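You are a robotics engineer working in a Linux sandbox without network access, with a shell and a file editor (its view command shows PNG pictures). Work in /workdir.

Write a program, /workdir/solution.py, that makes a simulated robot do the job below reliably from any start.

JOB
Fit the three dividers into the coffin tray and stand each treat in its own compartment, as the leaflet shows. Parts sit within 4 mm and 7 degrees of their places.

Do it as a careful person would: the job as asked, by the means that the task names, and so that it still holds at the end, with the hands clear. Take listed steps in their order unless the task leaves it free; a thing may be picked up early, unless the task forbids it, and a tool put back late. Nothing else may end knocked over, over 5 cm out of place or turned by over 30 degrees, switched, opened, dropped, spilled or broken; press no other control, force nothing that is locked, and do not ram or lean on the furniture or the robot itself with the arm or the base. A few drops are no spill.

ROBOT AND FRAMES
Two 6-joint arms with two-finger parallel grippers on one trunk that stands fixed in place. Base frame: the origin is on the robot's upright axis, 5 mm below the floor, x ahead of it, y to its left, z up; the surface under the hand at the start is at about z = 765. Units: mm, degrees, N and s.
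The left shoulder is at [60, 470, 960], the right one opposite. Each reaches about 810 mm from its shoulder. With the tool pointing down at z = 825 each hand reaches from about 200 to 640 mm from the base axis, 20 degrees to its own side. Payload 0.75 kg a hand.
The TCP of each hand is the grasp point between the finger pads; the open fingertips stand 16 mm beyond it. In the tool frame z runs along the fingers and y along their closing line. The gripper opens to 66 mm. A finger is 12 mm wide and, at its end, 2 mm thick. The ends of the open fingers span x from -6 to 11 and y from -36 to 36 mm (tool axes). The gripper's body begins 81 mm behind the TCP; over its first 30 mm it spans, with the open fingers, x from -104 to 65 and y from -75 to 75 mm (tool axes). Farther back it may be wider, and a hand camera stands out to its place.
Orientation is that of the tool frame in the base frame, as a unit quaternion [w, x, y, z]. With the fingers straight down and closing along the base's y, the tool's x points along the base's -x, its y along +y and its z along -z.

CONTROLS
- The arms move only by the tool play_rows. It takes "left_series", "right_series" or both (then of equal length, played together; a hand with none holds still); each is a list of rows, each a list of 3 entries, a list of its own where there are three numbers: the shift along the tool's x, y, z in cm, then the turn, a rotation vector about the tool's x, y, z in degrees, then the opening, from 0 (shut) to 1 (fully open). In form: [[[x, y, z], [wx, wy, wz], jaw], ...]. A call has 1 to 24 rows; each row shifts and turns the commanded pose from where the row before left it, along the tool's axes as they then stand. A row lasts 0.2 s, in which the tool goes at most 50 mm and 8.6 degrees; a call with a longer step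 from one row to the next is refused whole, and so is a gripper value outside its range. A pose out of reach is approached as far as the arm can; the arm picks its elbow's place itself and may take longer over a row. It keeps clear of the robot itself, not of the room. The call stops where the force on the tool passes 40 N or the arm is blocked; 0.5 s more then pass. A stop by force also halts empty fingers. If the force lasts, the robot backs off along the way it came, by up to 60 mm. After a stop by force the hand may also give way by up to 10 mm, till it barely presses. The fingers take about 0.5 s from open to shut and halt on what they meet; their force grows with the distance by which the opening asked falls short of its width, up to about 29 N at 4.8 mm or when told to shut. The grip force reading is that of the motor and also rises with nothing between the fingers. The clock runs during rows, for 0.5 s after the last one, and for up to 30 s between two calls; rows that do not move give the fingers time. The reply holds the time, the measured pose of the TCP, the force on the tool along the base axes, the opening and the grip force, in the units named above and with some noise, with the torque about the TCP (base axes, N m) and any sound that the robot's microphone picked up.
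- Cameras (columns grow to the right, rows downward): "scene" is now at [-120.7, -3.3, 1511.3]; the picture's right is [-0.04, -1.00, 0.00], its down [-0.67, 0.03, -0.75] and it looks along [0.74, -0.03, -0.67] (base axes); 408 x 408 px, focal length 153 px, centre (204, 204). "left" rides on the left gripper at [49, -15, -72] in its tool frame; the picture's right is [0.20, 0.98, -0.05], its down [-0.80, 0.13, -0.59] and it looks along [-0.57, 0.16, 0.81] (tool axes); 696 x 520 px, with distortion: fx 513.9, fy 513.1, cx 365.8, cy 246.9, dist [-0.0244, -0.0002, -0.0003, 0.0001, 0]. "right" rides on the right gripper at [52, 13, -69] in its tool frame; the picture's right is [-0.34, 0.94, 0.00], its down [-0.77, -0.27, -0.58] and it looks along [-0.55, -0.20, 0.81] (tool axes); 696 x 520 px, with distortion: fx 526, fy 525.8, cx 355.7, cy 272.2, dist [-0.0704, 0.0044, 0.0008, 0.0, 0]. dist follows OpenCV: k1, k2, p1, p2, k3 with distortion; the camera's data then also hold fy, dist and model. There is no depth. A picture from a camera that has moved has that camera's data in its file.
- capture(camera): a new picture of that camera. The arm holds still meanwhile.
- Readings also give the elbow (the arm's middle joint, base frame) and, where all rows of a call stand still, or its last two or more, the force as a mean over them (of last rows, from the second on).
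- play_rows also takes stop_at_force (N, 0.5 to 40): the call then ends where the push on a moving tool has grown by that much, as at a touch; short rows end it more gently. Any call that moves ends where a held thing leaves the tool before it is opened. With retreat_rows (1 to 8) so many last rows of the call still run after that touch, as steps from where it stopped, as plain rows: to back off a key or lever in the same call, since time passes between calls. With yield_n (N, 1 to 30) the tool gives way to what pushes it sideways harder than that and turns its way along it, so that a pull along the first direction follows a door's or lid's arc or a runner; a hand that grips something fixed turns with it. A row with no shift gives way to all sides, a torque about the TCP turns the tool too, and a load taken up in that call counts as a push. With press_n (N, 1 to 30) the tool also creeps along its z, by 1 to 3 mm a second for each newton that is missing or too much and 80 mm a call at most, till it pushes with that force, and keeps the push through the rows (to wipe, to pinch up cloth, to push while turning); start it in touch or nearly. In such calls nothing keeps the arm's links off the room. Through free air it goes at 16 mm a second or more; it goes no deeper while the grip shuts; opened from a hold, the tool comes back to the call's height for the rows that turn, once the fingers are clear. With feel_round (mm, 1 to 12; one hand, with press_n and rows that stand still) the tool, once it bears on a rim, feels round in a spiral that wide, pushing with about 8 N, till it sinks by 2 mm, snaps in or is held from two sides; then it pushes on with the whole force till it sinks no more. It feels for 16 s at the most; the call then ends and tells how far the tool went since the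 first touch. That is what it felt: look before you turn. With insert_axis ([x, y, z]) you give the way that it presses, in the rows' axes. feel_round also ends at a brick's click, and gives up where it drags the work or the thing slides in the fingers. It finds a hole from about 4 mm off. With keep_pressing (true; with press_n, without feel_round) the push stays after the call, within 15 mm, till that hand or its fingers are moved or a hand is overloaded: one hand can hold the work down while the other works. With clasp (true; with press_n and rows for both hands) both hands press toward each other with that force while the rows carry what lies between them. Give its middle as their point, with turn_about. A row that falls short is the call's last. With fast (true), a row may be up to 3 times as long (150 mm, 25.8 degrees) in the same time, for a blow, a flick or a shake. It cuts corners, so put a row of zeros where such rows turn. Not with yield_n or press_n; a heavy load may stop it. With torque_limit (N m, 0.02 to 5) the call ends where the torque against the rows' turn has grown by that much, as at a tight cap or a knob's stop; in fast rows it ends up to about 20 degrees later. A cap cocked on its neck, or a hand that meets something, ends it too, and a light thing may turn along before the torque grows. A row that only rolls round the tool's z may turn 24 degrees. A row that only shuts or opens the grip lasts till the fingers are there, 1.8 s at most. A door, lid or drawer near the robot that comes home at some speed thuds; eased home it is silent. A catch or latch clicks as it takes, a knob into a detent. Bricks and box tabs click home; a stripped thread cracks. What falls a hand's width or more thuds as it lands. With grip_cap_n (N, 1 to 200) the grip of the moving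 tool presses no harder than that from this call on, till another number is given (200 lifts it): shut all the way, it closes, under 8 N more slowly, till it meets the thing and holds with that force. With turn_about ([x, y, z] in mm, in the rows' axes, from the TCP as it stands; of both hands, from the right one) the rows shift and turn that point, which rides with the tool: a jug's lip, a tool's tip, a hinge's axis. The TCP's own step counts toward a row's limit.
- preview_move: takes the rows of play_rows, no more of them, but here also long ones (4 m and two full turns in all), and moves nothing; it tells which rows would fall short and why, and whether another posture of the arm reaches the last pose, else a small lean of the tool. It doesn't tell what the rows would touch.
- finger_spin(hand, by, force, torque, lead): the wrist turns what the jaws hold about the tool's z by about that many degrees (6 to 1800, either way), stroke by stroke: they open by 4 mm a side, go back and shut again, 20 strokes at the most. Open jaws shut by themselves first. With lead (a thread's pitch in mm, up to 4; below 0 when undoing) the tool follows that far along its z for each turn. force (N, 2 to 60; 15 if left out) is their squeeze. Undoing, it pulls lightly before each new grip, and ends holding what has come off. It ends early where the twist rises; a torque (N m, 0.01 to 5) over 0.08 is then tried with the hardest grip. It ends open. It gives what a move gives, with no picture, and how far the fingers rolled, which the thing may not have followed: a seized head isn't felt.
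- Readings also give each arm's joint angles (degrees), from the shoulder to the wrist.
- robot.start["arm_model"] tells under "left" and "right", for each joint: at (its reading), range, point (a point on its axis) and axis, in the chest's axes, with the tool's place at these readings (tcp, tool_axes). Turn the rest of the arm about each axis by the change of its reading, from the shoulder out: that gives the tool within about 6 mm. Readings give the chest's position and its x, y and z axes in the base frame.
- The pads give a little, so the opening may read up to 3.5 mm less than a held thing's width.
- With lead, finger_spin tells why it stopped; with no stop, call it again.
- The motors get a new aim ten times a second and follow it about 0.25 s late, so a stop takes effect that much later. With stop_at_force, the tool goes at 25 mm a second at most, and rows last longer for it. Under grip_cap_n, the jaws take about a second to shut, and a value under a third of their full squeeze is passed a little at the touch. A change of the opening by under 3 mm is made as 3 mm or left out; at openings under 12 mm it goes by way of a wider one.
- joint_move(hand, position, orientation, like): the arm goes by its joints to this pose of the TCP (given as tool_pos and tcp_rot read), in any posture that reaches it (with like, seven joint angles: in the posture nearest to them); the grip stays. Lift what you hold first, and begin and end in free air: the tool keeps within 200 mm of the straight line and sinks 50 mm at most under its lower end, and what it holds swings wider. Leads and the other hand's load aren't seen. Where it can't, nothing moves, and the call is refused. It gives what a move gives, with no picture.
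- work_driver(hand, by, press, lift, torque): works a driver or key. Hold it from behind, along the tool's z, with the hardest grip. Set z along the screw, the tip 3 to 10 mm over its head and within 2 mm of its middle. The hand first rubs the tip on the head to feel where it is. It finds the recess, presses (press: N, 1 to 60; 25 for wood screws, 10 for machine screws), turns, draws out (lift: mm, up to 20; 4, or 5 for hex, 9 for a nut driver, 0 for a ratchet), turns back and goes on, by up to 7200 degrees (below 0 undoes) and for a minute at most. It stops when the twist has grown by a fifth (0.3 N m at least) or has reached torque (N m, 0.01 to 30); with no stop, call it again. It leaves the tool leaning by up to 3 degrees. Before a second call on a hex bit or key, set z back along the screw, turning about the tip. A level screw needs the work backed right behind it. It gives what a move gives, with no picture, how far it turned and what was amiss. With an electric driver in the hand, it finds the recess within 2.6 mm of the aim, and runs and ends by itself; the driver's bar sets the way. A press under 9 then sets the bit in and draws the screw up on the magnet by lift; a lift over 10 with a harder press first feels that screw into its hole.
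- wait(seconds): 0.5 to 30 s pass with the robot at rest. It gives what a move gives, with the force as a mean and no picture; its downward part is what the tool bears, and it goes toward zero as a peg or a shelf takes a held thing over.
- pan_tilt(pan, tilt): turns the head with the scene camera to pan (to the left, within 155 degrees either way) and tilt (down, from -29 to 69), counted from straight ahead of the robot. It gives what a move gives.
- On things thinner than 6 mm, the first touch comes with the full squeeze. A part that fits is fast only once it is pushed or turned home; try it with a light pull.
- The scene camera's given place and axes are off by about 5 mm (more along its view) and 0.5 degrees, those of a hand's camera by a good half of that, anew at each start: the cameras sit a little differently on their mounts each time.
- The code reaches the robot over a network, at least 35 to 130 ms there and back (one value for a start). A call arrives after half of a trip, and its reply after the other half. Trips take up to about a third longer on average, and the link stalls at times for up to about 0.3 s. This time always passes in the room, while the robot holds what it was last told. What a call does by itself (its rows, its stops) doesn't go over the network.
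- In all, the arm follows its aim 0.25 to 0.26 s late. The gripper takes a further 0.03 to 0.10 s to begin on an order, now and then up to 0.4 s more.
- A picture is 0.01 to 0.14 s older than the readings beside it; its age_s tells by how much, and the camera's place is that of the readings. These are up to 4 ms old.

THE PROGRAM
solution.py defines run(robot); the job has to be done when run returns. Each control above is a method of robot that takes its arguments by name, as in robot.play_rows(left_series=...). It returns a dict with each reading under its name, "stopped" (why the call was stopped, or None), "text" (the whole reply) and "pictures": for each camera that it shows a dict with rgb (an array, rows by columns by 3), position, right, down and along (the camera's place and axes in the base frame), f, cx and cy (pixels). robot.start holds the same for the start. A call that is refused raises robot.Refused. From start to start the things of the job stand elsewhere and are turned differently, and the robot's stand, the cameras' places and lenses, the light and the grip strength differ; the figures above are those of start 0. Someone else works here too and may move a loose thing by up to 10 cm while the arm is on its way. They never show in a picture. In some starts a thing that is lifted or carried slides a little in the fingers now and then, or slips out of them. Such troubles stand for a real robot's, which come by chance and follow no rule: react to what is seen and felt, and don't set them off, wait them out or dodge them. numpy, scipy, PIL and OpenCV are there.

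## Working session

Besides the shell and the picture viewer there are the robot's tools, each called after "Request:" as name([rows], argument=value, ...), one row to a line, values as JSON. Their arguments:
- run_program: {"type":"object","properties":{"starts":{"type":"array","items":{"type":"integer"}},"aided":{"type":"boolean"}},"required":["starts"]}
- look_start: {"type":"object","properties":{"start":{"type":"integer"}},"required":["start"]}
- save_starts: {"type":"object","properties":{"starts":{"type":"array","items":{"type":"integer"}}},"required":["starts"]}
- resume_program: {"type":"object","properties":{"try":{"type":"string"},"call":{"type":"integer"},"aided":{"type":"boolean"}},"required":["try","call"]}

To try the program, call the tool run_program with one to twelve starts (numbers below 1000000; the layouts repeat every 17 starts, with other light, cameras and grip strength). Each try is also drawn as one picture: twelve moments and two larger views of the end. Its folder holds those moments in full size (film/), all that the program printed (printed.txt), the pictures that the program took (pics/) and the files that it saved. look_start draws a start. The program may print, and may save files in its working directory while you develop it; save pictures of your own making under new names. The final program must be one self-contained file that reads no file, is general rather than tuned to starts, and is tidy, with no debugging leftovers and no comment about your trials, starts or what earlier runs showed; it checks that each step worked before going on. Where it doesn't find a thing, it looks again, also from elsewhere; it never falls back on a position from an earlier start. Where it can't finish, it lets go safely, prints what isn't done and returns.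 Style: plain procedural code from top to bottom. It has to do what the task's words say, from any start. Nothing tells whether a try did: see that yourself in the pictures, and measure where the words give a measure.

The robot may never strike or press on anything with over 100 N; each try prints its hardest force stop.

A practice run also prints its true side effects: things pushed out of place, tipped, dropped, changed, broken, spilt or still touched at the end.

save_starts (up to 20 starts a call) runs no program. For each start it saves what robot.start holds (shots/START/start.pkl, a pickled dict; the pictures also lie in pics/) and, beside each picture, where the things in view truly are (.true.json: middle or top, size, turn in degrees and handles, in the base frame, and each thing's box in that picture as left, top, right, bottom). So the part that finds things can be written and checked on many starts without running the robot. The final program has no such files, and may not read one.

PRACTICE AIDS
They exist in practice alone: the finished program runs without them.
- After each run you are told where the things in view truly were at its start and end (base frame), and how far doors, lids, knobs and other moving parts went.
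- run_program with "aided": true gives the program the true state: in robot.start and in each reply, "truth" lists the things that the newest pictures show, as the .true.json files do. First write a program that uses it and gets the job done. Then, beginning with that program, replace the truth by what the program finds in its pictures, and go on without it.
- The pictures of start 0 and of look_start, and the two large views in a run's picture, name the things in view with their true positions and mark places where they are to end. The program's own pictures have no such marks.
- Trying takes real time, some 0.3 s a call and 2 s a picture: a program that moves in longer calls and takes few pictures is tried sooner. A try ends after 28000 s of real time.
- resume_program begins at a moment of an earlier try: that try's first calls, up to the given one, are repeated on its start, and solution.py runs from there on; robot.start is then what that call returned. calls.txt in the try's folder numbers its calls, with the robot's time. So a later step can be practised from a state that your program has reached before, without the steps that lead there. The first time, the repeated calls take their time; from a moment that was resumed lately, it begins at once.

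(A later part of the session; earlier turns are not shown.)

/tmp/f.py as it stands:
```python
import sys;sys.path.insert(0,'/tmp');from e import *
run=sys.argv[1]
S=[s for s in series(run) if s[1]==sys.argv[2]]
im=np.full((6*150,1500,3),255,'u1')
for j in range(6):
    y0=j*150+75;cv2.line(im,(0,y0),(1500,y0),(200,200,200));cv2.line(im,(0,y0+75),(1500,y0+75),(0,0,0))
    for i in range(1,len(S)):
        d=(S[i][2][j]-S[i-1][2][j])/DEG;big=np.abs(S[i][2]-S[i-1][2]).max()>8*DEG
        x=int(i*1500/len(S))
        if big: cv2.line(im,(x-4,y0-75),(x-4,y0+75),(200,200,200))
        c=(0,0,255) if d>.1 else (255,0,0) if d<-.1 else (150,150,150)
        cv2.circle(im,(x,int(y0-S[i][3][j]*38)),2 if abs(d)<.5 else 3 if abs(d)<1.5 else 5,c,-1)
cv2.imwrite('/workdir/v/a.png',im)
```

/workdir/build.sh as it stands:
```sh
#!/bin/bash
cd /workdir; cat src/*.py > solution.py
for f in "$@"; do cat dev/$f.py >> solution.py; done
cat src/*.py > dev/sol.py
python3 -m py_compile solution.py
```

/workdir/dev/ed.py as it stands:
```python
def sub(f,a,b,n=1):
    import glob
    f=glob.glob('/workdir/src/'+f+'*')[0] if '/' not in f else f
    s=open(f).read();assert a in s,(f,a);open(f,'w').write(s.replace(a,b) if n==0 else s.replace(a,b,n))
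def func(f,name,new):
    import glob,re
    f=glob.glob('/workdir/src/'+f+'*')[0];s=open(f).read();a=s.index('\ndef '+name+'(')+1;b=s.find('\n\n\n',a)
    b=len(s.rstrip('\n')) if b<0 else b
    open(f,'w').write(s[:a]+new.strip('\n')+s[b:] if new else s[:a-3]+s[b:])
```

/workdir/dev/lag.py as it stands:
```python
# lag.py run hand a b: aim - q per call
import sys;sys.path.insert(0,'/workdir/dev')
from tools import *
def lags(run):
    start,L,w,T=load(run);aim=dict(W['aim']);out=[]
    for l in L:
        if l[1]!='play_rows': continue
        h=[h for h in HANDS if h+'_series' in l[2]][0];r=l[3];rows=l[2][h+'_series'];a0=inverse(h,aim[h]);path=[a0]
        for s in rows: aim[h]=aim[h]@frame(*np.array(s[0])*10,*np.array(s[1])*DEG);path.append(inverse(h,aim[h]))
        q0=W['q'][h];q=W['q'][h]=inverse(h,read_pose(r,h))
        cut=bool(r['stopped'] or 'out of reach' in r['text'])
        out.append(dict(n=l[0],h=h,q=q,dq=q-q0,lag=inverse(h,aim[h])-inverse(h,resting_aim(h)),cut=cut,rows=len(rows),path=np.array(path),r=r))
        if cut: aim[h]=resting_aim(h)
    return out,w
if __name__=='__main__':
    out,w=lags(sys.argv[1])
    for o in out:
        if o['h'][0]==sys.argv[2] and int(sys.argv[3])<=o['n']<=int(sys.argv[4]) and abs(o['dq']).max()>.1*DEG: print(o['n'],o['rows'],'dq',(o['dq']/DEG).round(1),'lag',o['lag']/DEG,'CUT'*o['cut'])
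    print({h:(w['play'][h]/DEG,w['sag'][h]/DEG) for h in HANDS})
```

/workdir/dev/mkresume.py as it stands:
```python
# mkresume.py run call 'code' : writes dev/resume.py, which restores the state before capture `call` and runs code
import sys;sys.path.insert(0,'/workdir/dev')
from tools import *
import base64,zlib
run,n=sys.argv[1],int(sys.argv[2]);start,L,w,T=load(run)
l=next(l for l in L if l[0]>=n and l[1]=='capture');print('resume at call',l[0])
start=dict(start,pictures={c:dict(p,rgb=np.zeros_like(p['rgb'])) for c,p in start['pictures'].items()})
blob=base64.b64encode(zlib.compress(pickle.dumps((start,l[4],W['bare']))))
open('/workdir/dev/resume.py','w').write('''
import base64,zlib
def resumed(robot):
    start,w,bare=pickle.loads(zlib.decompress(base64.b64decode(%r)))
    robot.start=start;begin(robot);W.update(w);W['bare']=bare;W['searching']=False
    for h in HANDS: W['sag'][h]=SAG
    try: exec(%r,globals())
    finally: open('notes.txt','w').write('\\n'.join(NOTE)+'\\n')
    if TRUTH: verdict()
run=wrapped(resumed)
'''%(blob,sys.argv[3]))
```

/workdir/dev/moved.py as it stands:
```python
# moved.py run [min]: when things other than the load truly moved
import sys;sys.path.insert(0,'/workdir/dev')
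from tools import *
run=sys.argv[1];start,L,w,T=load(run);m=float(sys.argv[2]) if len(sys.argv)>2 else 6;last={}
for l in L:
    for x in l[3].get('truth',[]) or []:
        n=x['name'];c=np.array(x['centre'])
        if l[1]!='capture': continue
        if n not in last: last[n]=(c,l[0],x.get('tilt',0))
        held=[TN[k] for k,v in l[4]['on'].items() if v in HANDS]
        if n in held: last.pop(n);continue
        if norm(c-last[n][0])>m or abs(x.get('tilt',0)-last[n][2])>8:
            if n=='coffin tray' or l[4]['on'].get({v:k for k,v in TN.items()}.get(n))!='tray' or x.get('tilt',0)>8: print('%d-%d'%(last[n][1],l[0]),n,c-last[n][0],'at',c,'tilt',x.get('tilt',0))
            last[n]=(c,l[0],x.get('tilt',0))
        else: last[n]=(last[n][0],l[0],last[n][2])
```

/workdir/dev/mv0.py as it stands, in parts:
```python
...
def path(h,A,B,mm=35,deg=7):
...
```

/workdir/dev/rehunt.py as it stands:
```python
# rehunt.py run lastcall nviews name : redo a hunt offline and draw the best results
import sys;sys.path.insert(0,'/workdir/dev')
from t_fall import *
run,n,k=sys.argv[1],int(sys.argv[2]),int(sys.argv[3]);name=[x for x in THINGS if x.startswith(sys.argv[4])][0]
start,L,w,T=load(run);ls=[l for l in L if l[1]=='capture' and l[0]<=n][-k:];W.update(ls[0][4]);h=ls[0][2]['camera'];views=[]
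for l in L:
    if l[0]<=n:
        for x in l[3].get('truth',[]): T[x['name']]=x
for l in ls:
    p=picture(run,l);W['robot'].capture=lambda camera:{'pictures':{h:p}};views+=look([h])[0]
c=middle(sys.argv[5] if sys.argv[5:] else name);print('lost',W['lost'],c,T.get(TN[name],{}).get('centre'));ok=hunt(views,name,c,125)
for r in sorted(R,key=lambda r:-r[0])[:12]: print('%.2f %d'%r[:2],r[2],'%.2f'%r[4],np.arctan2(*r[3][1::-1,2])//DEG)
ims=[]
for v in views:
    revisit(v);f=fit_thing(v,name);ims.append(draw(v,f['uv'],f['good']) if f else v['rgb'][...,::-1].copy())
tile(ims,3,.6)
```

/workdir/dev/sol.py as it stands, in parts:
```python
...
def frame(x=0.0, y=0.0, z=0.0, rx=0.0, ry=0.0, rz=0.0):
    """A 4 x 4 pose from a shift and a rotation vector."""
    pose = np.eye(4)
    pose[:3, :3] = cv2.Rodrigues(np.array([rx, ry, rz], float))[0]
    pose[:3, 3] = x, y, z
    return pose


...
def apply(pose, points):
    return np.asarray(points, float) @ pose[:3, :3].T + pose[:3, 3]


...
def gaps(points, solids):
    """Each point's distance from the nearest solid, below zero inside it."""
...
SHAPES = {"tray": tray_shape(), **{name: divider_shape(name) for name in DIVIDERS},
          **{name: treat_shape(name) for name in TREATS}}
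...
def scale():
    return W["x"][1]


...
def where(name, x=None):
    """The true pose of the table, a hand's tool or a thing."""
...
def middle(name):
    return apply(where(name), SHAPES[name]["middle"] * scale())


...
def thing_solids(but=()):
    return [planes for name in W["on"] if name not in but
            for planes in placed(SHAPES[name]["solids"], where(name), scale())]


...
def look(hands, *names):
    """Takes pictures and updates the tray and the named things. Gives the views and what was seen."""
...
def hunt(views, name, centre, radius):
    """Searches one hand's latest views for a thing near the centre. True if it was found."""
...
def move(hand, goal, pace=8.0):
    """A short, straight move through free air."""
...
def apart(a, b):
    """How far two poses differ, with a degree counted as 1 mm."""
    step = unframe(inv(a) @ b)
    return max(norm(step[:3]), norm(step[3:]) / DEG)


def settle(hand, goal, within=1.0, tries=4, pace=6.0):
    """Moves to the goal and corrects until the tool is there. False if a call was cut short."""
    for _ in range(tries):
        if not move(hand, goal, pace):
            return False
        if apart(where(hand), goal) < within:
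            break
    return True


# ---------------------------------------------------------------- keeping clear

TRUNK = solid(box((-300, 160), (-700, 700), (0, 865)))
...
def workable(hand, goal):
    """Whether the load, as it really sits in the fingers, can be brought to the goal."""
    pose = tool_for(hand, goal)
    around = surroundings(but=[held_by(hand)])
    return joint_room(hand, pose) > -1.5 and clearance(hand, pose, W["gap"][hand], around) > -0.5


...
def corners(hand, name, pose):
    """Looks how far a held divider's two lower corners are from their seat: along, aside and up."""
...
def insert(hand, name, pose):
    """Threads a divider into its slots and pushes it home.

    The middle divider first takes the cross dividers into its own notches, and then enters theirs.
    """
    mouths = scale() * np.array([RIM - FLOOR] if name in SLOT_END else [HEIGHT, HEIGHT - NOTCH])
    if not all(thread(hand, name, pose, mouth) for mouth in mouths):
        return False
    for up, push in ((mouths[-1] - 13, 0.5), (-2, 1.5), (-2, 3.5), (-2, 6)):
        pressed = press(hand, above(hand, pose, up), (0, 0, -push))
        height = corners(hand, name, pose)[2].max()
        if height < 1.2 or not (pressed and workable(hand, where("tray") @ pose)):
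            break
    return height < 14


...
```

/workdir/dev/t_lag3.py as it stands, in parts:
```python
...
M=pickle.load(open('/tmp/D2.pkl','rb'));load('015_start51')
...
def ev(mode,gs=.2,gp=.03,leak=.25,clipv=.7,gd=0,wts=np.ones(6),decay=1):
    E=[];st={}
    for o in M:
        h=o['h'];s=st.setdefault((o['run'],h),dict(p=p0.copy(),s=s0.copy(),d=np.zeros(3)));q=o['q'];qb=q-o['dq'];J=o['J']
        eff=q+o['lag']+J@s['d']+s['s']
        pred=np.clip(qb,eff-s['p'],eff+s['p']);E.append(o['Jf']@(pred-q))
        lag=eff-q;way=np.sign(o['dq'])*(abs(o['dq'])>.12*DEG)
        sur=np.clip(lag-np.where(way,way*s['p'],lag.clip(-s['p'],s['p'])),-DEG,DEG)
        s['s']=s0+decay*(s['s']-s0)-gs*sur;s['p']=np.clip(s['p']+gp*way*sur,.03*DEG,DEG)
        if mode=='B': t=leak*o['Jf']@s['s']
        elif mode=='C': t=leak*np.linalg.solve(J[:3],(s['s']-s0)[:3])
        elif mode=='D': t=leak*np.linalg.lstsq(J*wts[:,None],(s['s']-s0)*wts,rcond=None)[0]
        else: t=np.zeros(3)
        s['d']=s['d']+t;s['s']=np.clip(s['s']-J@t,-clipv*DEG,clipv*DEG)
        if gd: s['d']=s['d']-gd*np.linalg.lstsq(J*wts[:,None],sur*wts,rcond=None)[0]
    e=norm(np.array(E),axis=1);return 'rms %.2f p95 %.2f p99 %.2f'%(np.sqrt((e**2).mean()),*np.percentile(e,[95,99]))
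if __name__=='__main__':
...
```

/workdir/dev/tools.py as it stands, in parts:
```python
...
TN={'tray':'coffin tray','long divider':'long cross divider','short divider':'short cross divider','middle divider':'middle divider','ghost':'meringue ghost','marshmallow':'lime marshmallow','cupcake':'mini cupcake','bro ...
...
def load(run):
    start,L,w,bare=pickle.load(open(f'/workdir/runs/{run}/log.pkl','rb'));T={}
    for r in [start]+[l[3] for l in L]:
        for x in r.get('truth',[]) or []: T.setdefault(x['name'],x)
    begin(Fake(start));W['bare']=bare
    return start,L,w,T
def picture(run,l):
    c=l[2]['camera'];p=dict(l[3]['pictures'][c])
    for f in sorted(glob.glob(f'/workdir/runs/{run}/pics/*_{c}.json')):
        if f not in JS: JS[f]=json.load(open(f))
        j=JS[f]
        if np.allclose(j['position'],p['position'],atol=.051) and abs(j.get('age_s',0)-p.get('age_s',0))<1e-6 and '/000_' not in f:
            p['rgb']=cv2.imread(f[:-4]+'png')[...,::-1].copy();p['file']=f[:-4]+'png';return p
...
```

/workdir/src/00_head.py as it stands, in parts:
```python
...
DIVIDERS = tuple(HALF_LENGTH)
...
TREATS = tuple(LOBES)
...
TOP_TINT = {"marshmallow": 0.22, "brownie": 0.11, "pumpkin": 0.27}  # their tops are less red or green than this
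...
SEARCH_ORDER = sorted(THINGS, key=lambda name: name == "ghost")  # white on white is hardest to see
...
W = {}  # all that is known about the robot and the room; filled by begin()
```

```bash
cd /workdir && sed -i "s/    e=norm(np.array(E),axis=1);return/    ev.E=np.array(E);e=norm(np.array(E),axis=1);return/" dev/t_lag3.py && cat > dev/t1.py <<'E'
import sys;sys.path.insert(0,'/workdir/dev')
from t_lag3 import *
ev('D');E=ev.E
I=np.array([i for i in range(len(M)-1) if M[i+1]['n']==M[i]['n']+1 and M[i+1]['rows']<=3])
for lo,hi in ((0,1.5),(1.5,2.5),(2.5,3.5),(3.5,20)):
    j=I[(norm(E[I],axis=1)>=lo)&(norm(E[I],axis=1)<hi)];print(lo,len(j),(E[j]*E[j+1]).sum(0)/(E[j]**2).sum(0),np.sqrt((E[j+1]**2).mean(0)))
E
python3 dev/t1.py
```

```text
0 233 [0.23 0.22 0.3 ] [0.62 0.65 1.05]
1.5 165 [0.29 0.14 0.24] [0.76 0.67 1.29]
2.5 64 [0.34 0.15 0.18] [0.84 0.69 1.44]
3.5 28 [0.31 0.21 0.23] [0.82 0.94 1.79]
```

```bash
cd /workdir && python3 - <<'E'
import sys;sys.path.insert(0,'dev')
from ed import *
func('60','settle','''
def settle(hand, goal, within=1.0, tries=4, pace=6.0):
    """Moves to the goal and corrects until the tool is about there. False if a call was cut short."""
    beyond = np.zeros(3)
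    for attempt in range(tries):
        if not move(hand, frame(*beyond) @ goal, pace):
            return False
        if apart(where(hand), goal) < within * (1 + 0.15 * attempt):
            break
        beyond += 0.25 * (goal - where(hand))[:3, 3].clip(-5, 5)
    return True
''')
sub('80','''        height = corners(hand, name, pose)[2].max()
        if height < 1.2 or not (pressed and workable(hand, where("tray") @ pose)):
            break
    return height < 14
''','''        heights = corners(hand, name, pose)[2]
        if heights.max() < 1.2 or np.ptp(heights) > 14 or not (pressed and workable(hand, where("tray") @ pose)):
            break
    return heights.max() < 14
''')
E
python3 dev/moved.py 016_start54 | grep -v cantal | head -4
python3 dev/mkresume.py 016_start54 61 "
survey=lambda:True;begin=lambda r:0;real_run(W['robot'])" && ./build.sh hooks trace resume
```

```text
30-35 coffin tray [24. 48.  0.] at [484. -78. 780.] tilt 0
35-35 blueberry [  2. -37.   0.] at [922. -23. 825.] tilt 2
35-38 blueberry [-2. 37.  0.] at [920.  14. 825.] tilt 2
38-38 blueberry [ 7. 38. -2.] at [927.  52. 823.] tilt 7
resume at call 61
```

Request:
resume_program(try="016_start54", call=61, aided=true)

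```text
start 54: the program ran to its end; ended at 326 s after 110 calls; force stops 0; side effects: none; picture: runs/024_start54/film.png
truly, at the start (base frame, mm): coffin tray middle [460.0, -126.0, 780.0], turned -95.0 degrees; long cross divider middle [624.0, 35.0, 784.0], turned 150.0 degrees; short cross divider middle [663.0, 133.0, 778.0], turned 149.0 degrees; middle divider middle [645.0, 71.0, 784.0], turned 150.0 degrees; meringue ghost middle [530.0, -330.0, 796.0], turned -145.0 degrees; lime marshmallow middle [535.0, -393.0, 789.0], turned -179.0 degrees; mini cupcake middle [462.0, -359.0, 795.0], turned 137.0 degrees; cobweb brownie middle [376.0, -429.0, 786.0], turned 123.0 degrees; pumpkin cake middle [399.0, -350.0, 791.0], turned -114.0 degrees; white serving slab middle [459.0, -385.0, 767.0], turned -82.0 degrees; pizza box lid middle [664.0, 449.0, 801.0], turned to -0.0 degrees (shut 0.0, open 125.0); pizza box middle [647.0, 451.0, 783.0], turned 82.0 degrees; sweets board leaflet middle [714.0, -315.0, 893.0], turned -96.0 degrees
truly, at the end (base frame, mm): coffin tray middle [482.0, -83.0, 780.0], turned -95.0 degrees; long cross divider middle [619.0, 16.0, 779.0], turned 134.0 degrees; short cross divider middle [478.0, -123.0, 787.0], turned -4.0 degrees; middle divider middle [644.0, 71.0, 784.0], turned 152.0 degrees; meringue ghost middle [530.0, -330.0, 796.0], turned -145.0 degrees; lime marshmallow middle [535.0, -393.0, 789.0], turned -179.0 degrees; mini cupcake middle [462.0, -359.0, 795.0], turned 137.0 degrees; cobweb brownie middle [376.0, -429.0, 786.0], turned 123.0 degrees; pumpkin cake middle [399.0, -350.0, 791.0], turned -114.0 degrees; white serving slab middle [459.0, -385.0, 767.0], turned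 -82.0 degrees; pizza box lid middle [664.0, 449.0, 801.0], turned to -0.0 degrees (shut 0.0, open 125.0); pizza box middle [647.0, 451.0, 783.0], turned 82.0 degrees
truly, parts that move: pizza box lid turns from 0 (shut) to 125 (open) degrees: -0 at the start, -0 to -0 on the way, -0 at the end; straw box flap turns from 0 (shut) to 88 (open) degrees: 0 at the start, 0 to 0 on the way, 0 at the end
10-10 hunt tra 0
10-10 hunt lon 0
13-13 NOPLAN long divider
108-108 NOPLAN long divider
Not in place: long divider, middle divider, ghost, marshmallow, cupcake, brownie, pumpkin
VERDICT FAIL lon 141.0/40/110 sho 0.6/0/0 mid 198.1/112/0 gho 330.7/50/0 mar 405.6/0/0 cup 282.8/0/0 bro 361.6/0/0 pum 198.1/0/0
cpu 50 calls 110
```

```bash
cd /workdir; cp -r src bak/src_024; sed -i "s/^c=middle/if 'tray' in W['lost'] and name!='tray': hunt(views,'tray',middle('tray'),125);R.clear()\nc=middle/" dev/rehunt.py; python3 dev/rehunt.py 024_start54 10 3 lon tray
```

```text
lost {'long divider'} [488. -78. 780.] [619.0, 16.0, 779.0]
0.75 9 [ 436. -114.  775.] 0.00 172.0
0.74 5 [ 542. -145.  773.] 0.00 27.0
0.73 6 [ 542. -145.  775.] 0.00 31.0
0.70 138 [577. -33. 759.] 0.00 -16.0
0.68 0 [ 436. -127.  781.] 0.00 113.0
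0.67 129 [ 554. -131.  779.] 0.00 -8.0
0.64 130 [ 571. -141.  771.] 0.00 -9.0
0.64 0 [ 435. -125.  785.] 0.00 -106.0
0.62 9 [ 541. -121.  779.] 0.00 -122.0
0.62 13 [ 554. -100.  783.] 0.00 -163.0
0.61 17 [ 528. -134.  804.] 0.00 155.0
0.61 0 [ 434. -119.  786.] 0.00 159.0
```

View /workdir/v/a.png

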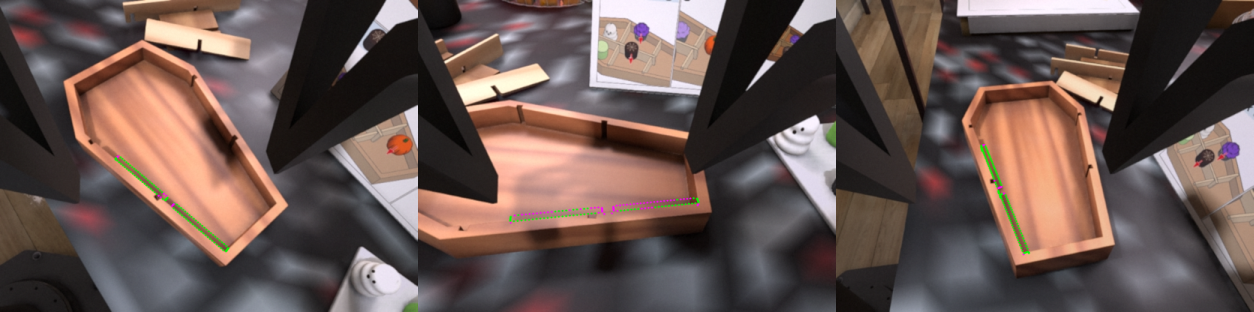

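```bash
cd /workdir && python3 - <<'E'
import sys;sys.path.insert(0,'dev')
from ed import *
func('55','vacant','''
def vacant(name, pose):
    """Whether a thing at this pose would be clear of the others, and hug nothing but the tray's floor."""
    core = apply(pose, SHAPES[name]["core"] * scale())
    rooms = [gaps(core, [planes]) for planes in thing_solids({name, *W["lost"]})]
    return all(room.min() > 0 for room in rooms) and all(np.median(room) > 6 for room in rooms[1:])
''')
E
./build.sh hooks trace; cat > dev/t_surv.py <<'E'
# replays the surveys of real runs with their pictures; prints best true and best false score per hunt
import sys;sys.path.insert(0,'/workdir/dev')
from tools import *
R=[];oe=sol.evidence
def ev(v,n):
    m=oe(v,n);R.append((m[0],m[1],middle(n),vacant(n,where(n))));return m
sol.evidence=ev
for run in sys.argv[1:]:
    start,L,w,T=load(run);C=[l for l in L if l[1]=='capture' and l[2]['camera']!='scene' and l[4]['searching'] and l[0]<60 and 'tray' in l[4]['on']][1:];out=[]
    for i in range(0,len(C)-2,3):
        ls=C[i:i+3];W.update(ls[0][4]);h=ls[0][2]['camera'];views=[]
        if any(l[2]['camera']!=h for l in ls): break
        for l in ls:
            p=picture(run,l);W['robot'].capture=lambda camera:{'pictures':{h:p}};views+=look([h])[0]
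        group=DIVIDERS if 'middle divider' not in W['on'] else TREATS;c=np.mean([T[TN[n]]['centre'] for n in group],0)
        for n in [n for n in SEARCH_ORDER if n in group and n not in W['on']]:
            R.clear();ok=hunt(views,n,c,125);t=np.array(T[TN[n]]['centre'])
            g=max([r[:2] for r in R if norm((r[2]-t)[:2])<15 and r[3]],default=(0,0));b=max([r[0] for r in R if norm((r[2]-t)[:2])>=15 and r[3]],default=0)
            out.append('%s%s %d/%d%s'%(n[:3],'' if ok and norm((middle(n)-t)[:2])<15 else '!!',100*g[0],100*b,'(%.1f)'%g[1] if n in TOP_TINT else ''))
    print(run[-2:],' '.join(out),flush=True)
E
(python3 dev/t_surv.py 015_start5{1,2,3,4,5,6,7,8,9} > /tmp/a.txt 2>&1 & python3 dev/t_surv.py 015_start6{0,1,2} 017_start6{3,4,5,6,7,8} > /tmp/b.txt 2>&1; wait); cat /tmp/a.txt /tmp/b.txt
```

```text
51 lon 81/60 sho 85/53 mid 86/0 mar 86/0(0.8) cup 90/0 bro 86/56(0.8) pum 88/0(0.4) gho 83/52
52 lon 84/72 sho 83/77 mid 87/52 mar 85/0(0.6) cup 89/0 bro 82/56(0.1) pum 83/0(0.5) gho 81/66
53 lon 89/59 sho 84/50 mid 85/0 mar 89/60(0.5) cup 90/0 bro 77/50(0.5) pum 81/0(0.2) gho 73/51
54 lon 87/66 sho 82/65 mid 90/0 mar 87/0(0.6) cup 90/0 bro 86/0(0.9) pum 84/0(0.9) gho 78/0
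55 lon 91/62 sho 88/57 mid 90/62 mar 87/36(0.7) cup 91/0 bro 80/49(0.6) pum 82/44(0.5) gho 75/41
56 lon 91/62 sho 85/56 mid 90/0 mar 88/58(0.4) cup 90/0 bro 78/66(0.5) pum 73/56(0.2) gho 69/63
57 lon 83/64 sho 85/63 mid 81/54 mar 87/0(0.6) cup 88/0 bro 83/49(0.8) pum 88/0(0.7) gho 74/53
58 lon 79/60 sho 89/57 mid 84/44 mar 85/39(0.7) cup 90/0 bro 78/49(0.5) pum 85/37(0.6) gho 72/39
59 lon 92/70 sho 87/70 mid 85/0 mar 91/57(0.2) cup 86/0 bro 91/52(0.7) pum 87/45(0.8) gho 81/74
60 lon 88/74 sho 84/76 mid 92/51 mar 88/0(0.7) cup 89/0 bro 85/43(0.8) pum 86/35(0.6) gho 77/31
61 lon 75/58 sho 89/58 mid 78/48 mar 82/0(0.3) cup 90/0 bro 74/50(0.7) pum 87/0(0.4) gho 67/63
62 lon 84/61 sho 85/64 mid 78/58 mar 90/0(0.5) cup 90/0 bro 86/60(0.6) pum 83/0(0.2) gho 84/41
63 lon 94/69 sho 92/67 mid 87/0 mar 89/0(0.8) cup 91/0 bro 90/47(0.7) pum 86/0(0.8) gho 83/0
64 lon 90/65 sho 94/65 mid 93/0 mar 85/0(0.3) cup 88/0 bro 79/44(0.4) pum 87/34(0.3) gho 77/38
65 lon 85/68 sho 91/70 mid 89/47 mar 86/47(0.2) cup 90/0 bro 79/60(0.4) pum 90/0(0.3) gho 82/67
66 lon 93/67 sho 81/65 mid 93/61 mar 89/0(0.1) cup 91/0 bro 87/55(0.8) pum 86/0(0.3) gho 83/40
67 lon 81/56 sho 84/64 mid 82/0 mar 89/60(0.7) cup 90/0 bro 88/50(0.8) pum 90/0(0.8) gho 77/36
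68 lon 80/60 sho 83/62 mid 88/45 mar 88/0(0.8) cup 90/0 bro 86/53(0.8) pum 83/0(0.6) gho 81/48
```

```bash
cd /workdir && ls && cat build.sh && wc -l src/*.py && ls dev
```

```text
__pycache__
bak
build.sh
dev
pics
runs
shots
solution.py
src
start0
v
#!/bin/bash
cd /workdir; cat src/*.py > solution.py
for f in "$@"; do cat dev/$f.py >> solution.py; done
cat src/*.py > dev/sol.py
python3 -m py_compile solution.py
   74 src/00_head.py
  132 src/10_geometry.py
  147 src/20_shapes.py
  136 src/30_estimate.py
  280 src/40_vision.py
   85 src/50_map.py
  153 src/55_hunt.py
  184 src/60_motion.py
  150 src/65_travel.py
  248 src/70_plan.py
  117 src/75_search.py
  345 src/80_job.py
 2051 total
aided.py
base0.py
budget.py
cal0.py
calls.py
cams.pkl
cmp.py
drift.py
drop0.py
drops.py
ed.py
gather.py
hooks.py
instest.py
kin0.py
lag.py
lowering.py
mkresume.py
mont.py
moved.py
mv0.py
ortho.py
par.sh
path.py
plot.py
rehunt.py
replay.py
resume.py
show.py
sol.py
stops.py
t1.py
t2.py
t_fall.py
t_held.py
t_hunt.py
t_lag.py
t_lag2.py
t_lag3.py
t_plan.py
t_surv.py
t_treat.py
threads.py
tools.py
trace.py
trayfits.pkl
trayfits2.pkl
vis0.py
x_meet.py
```

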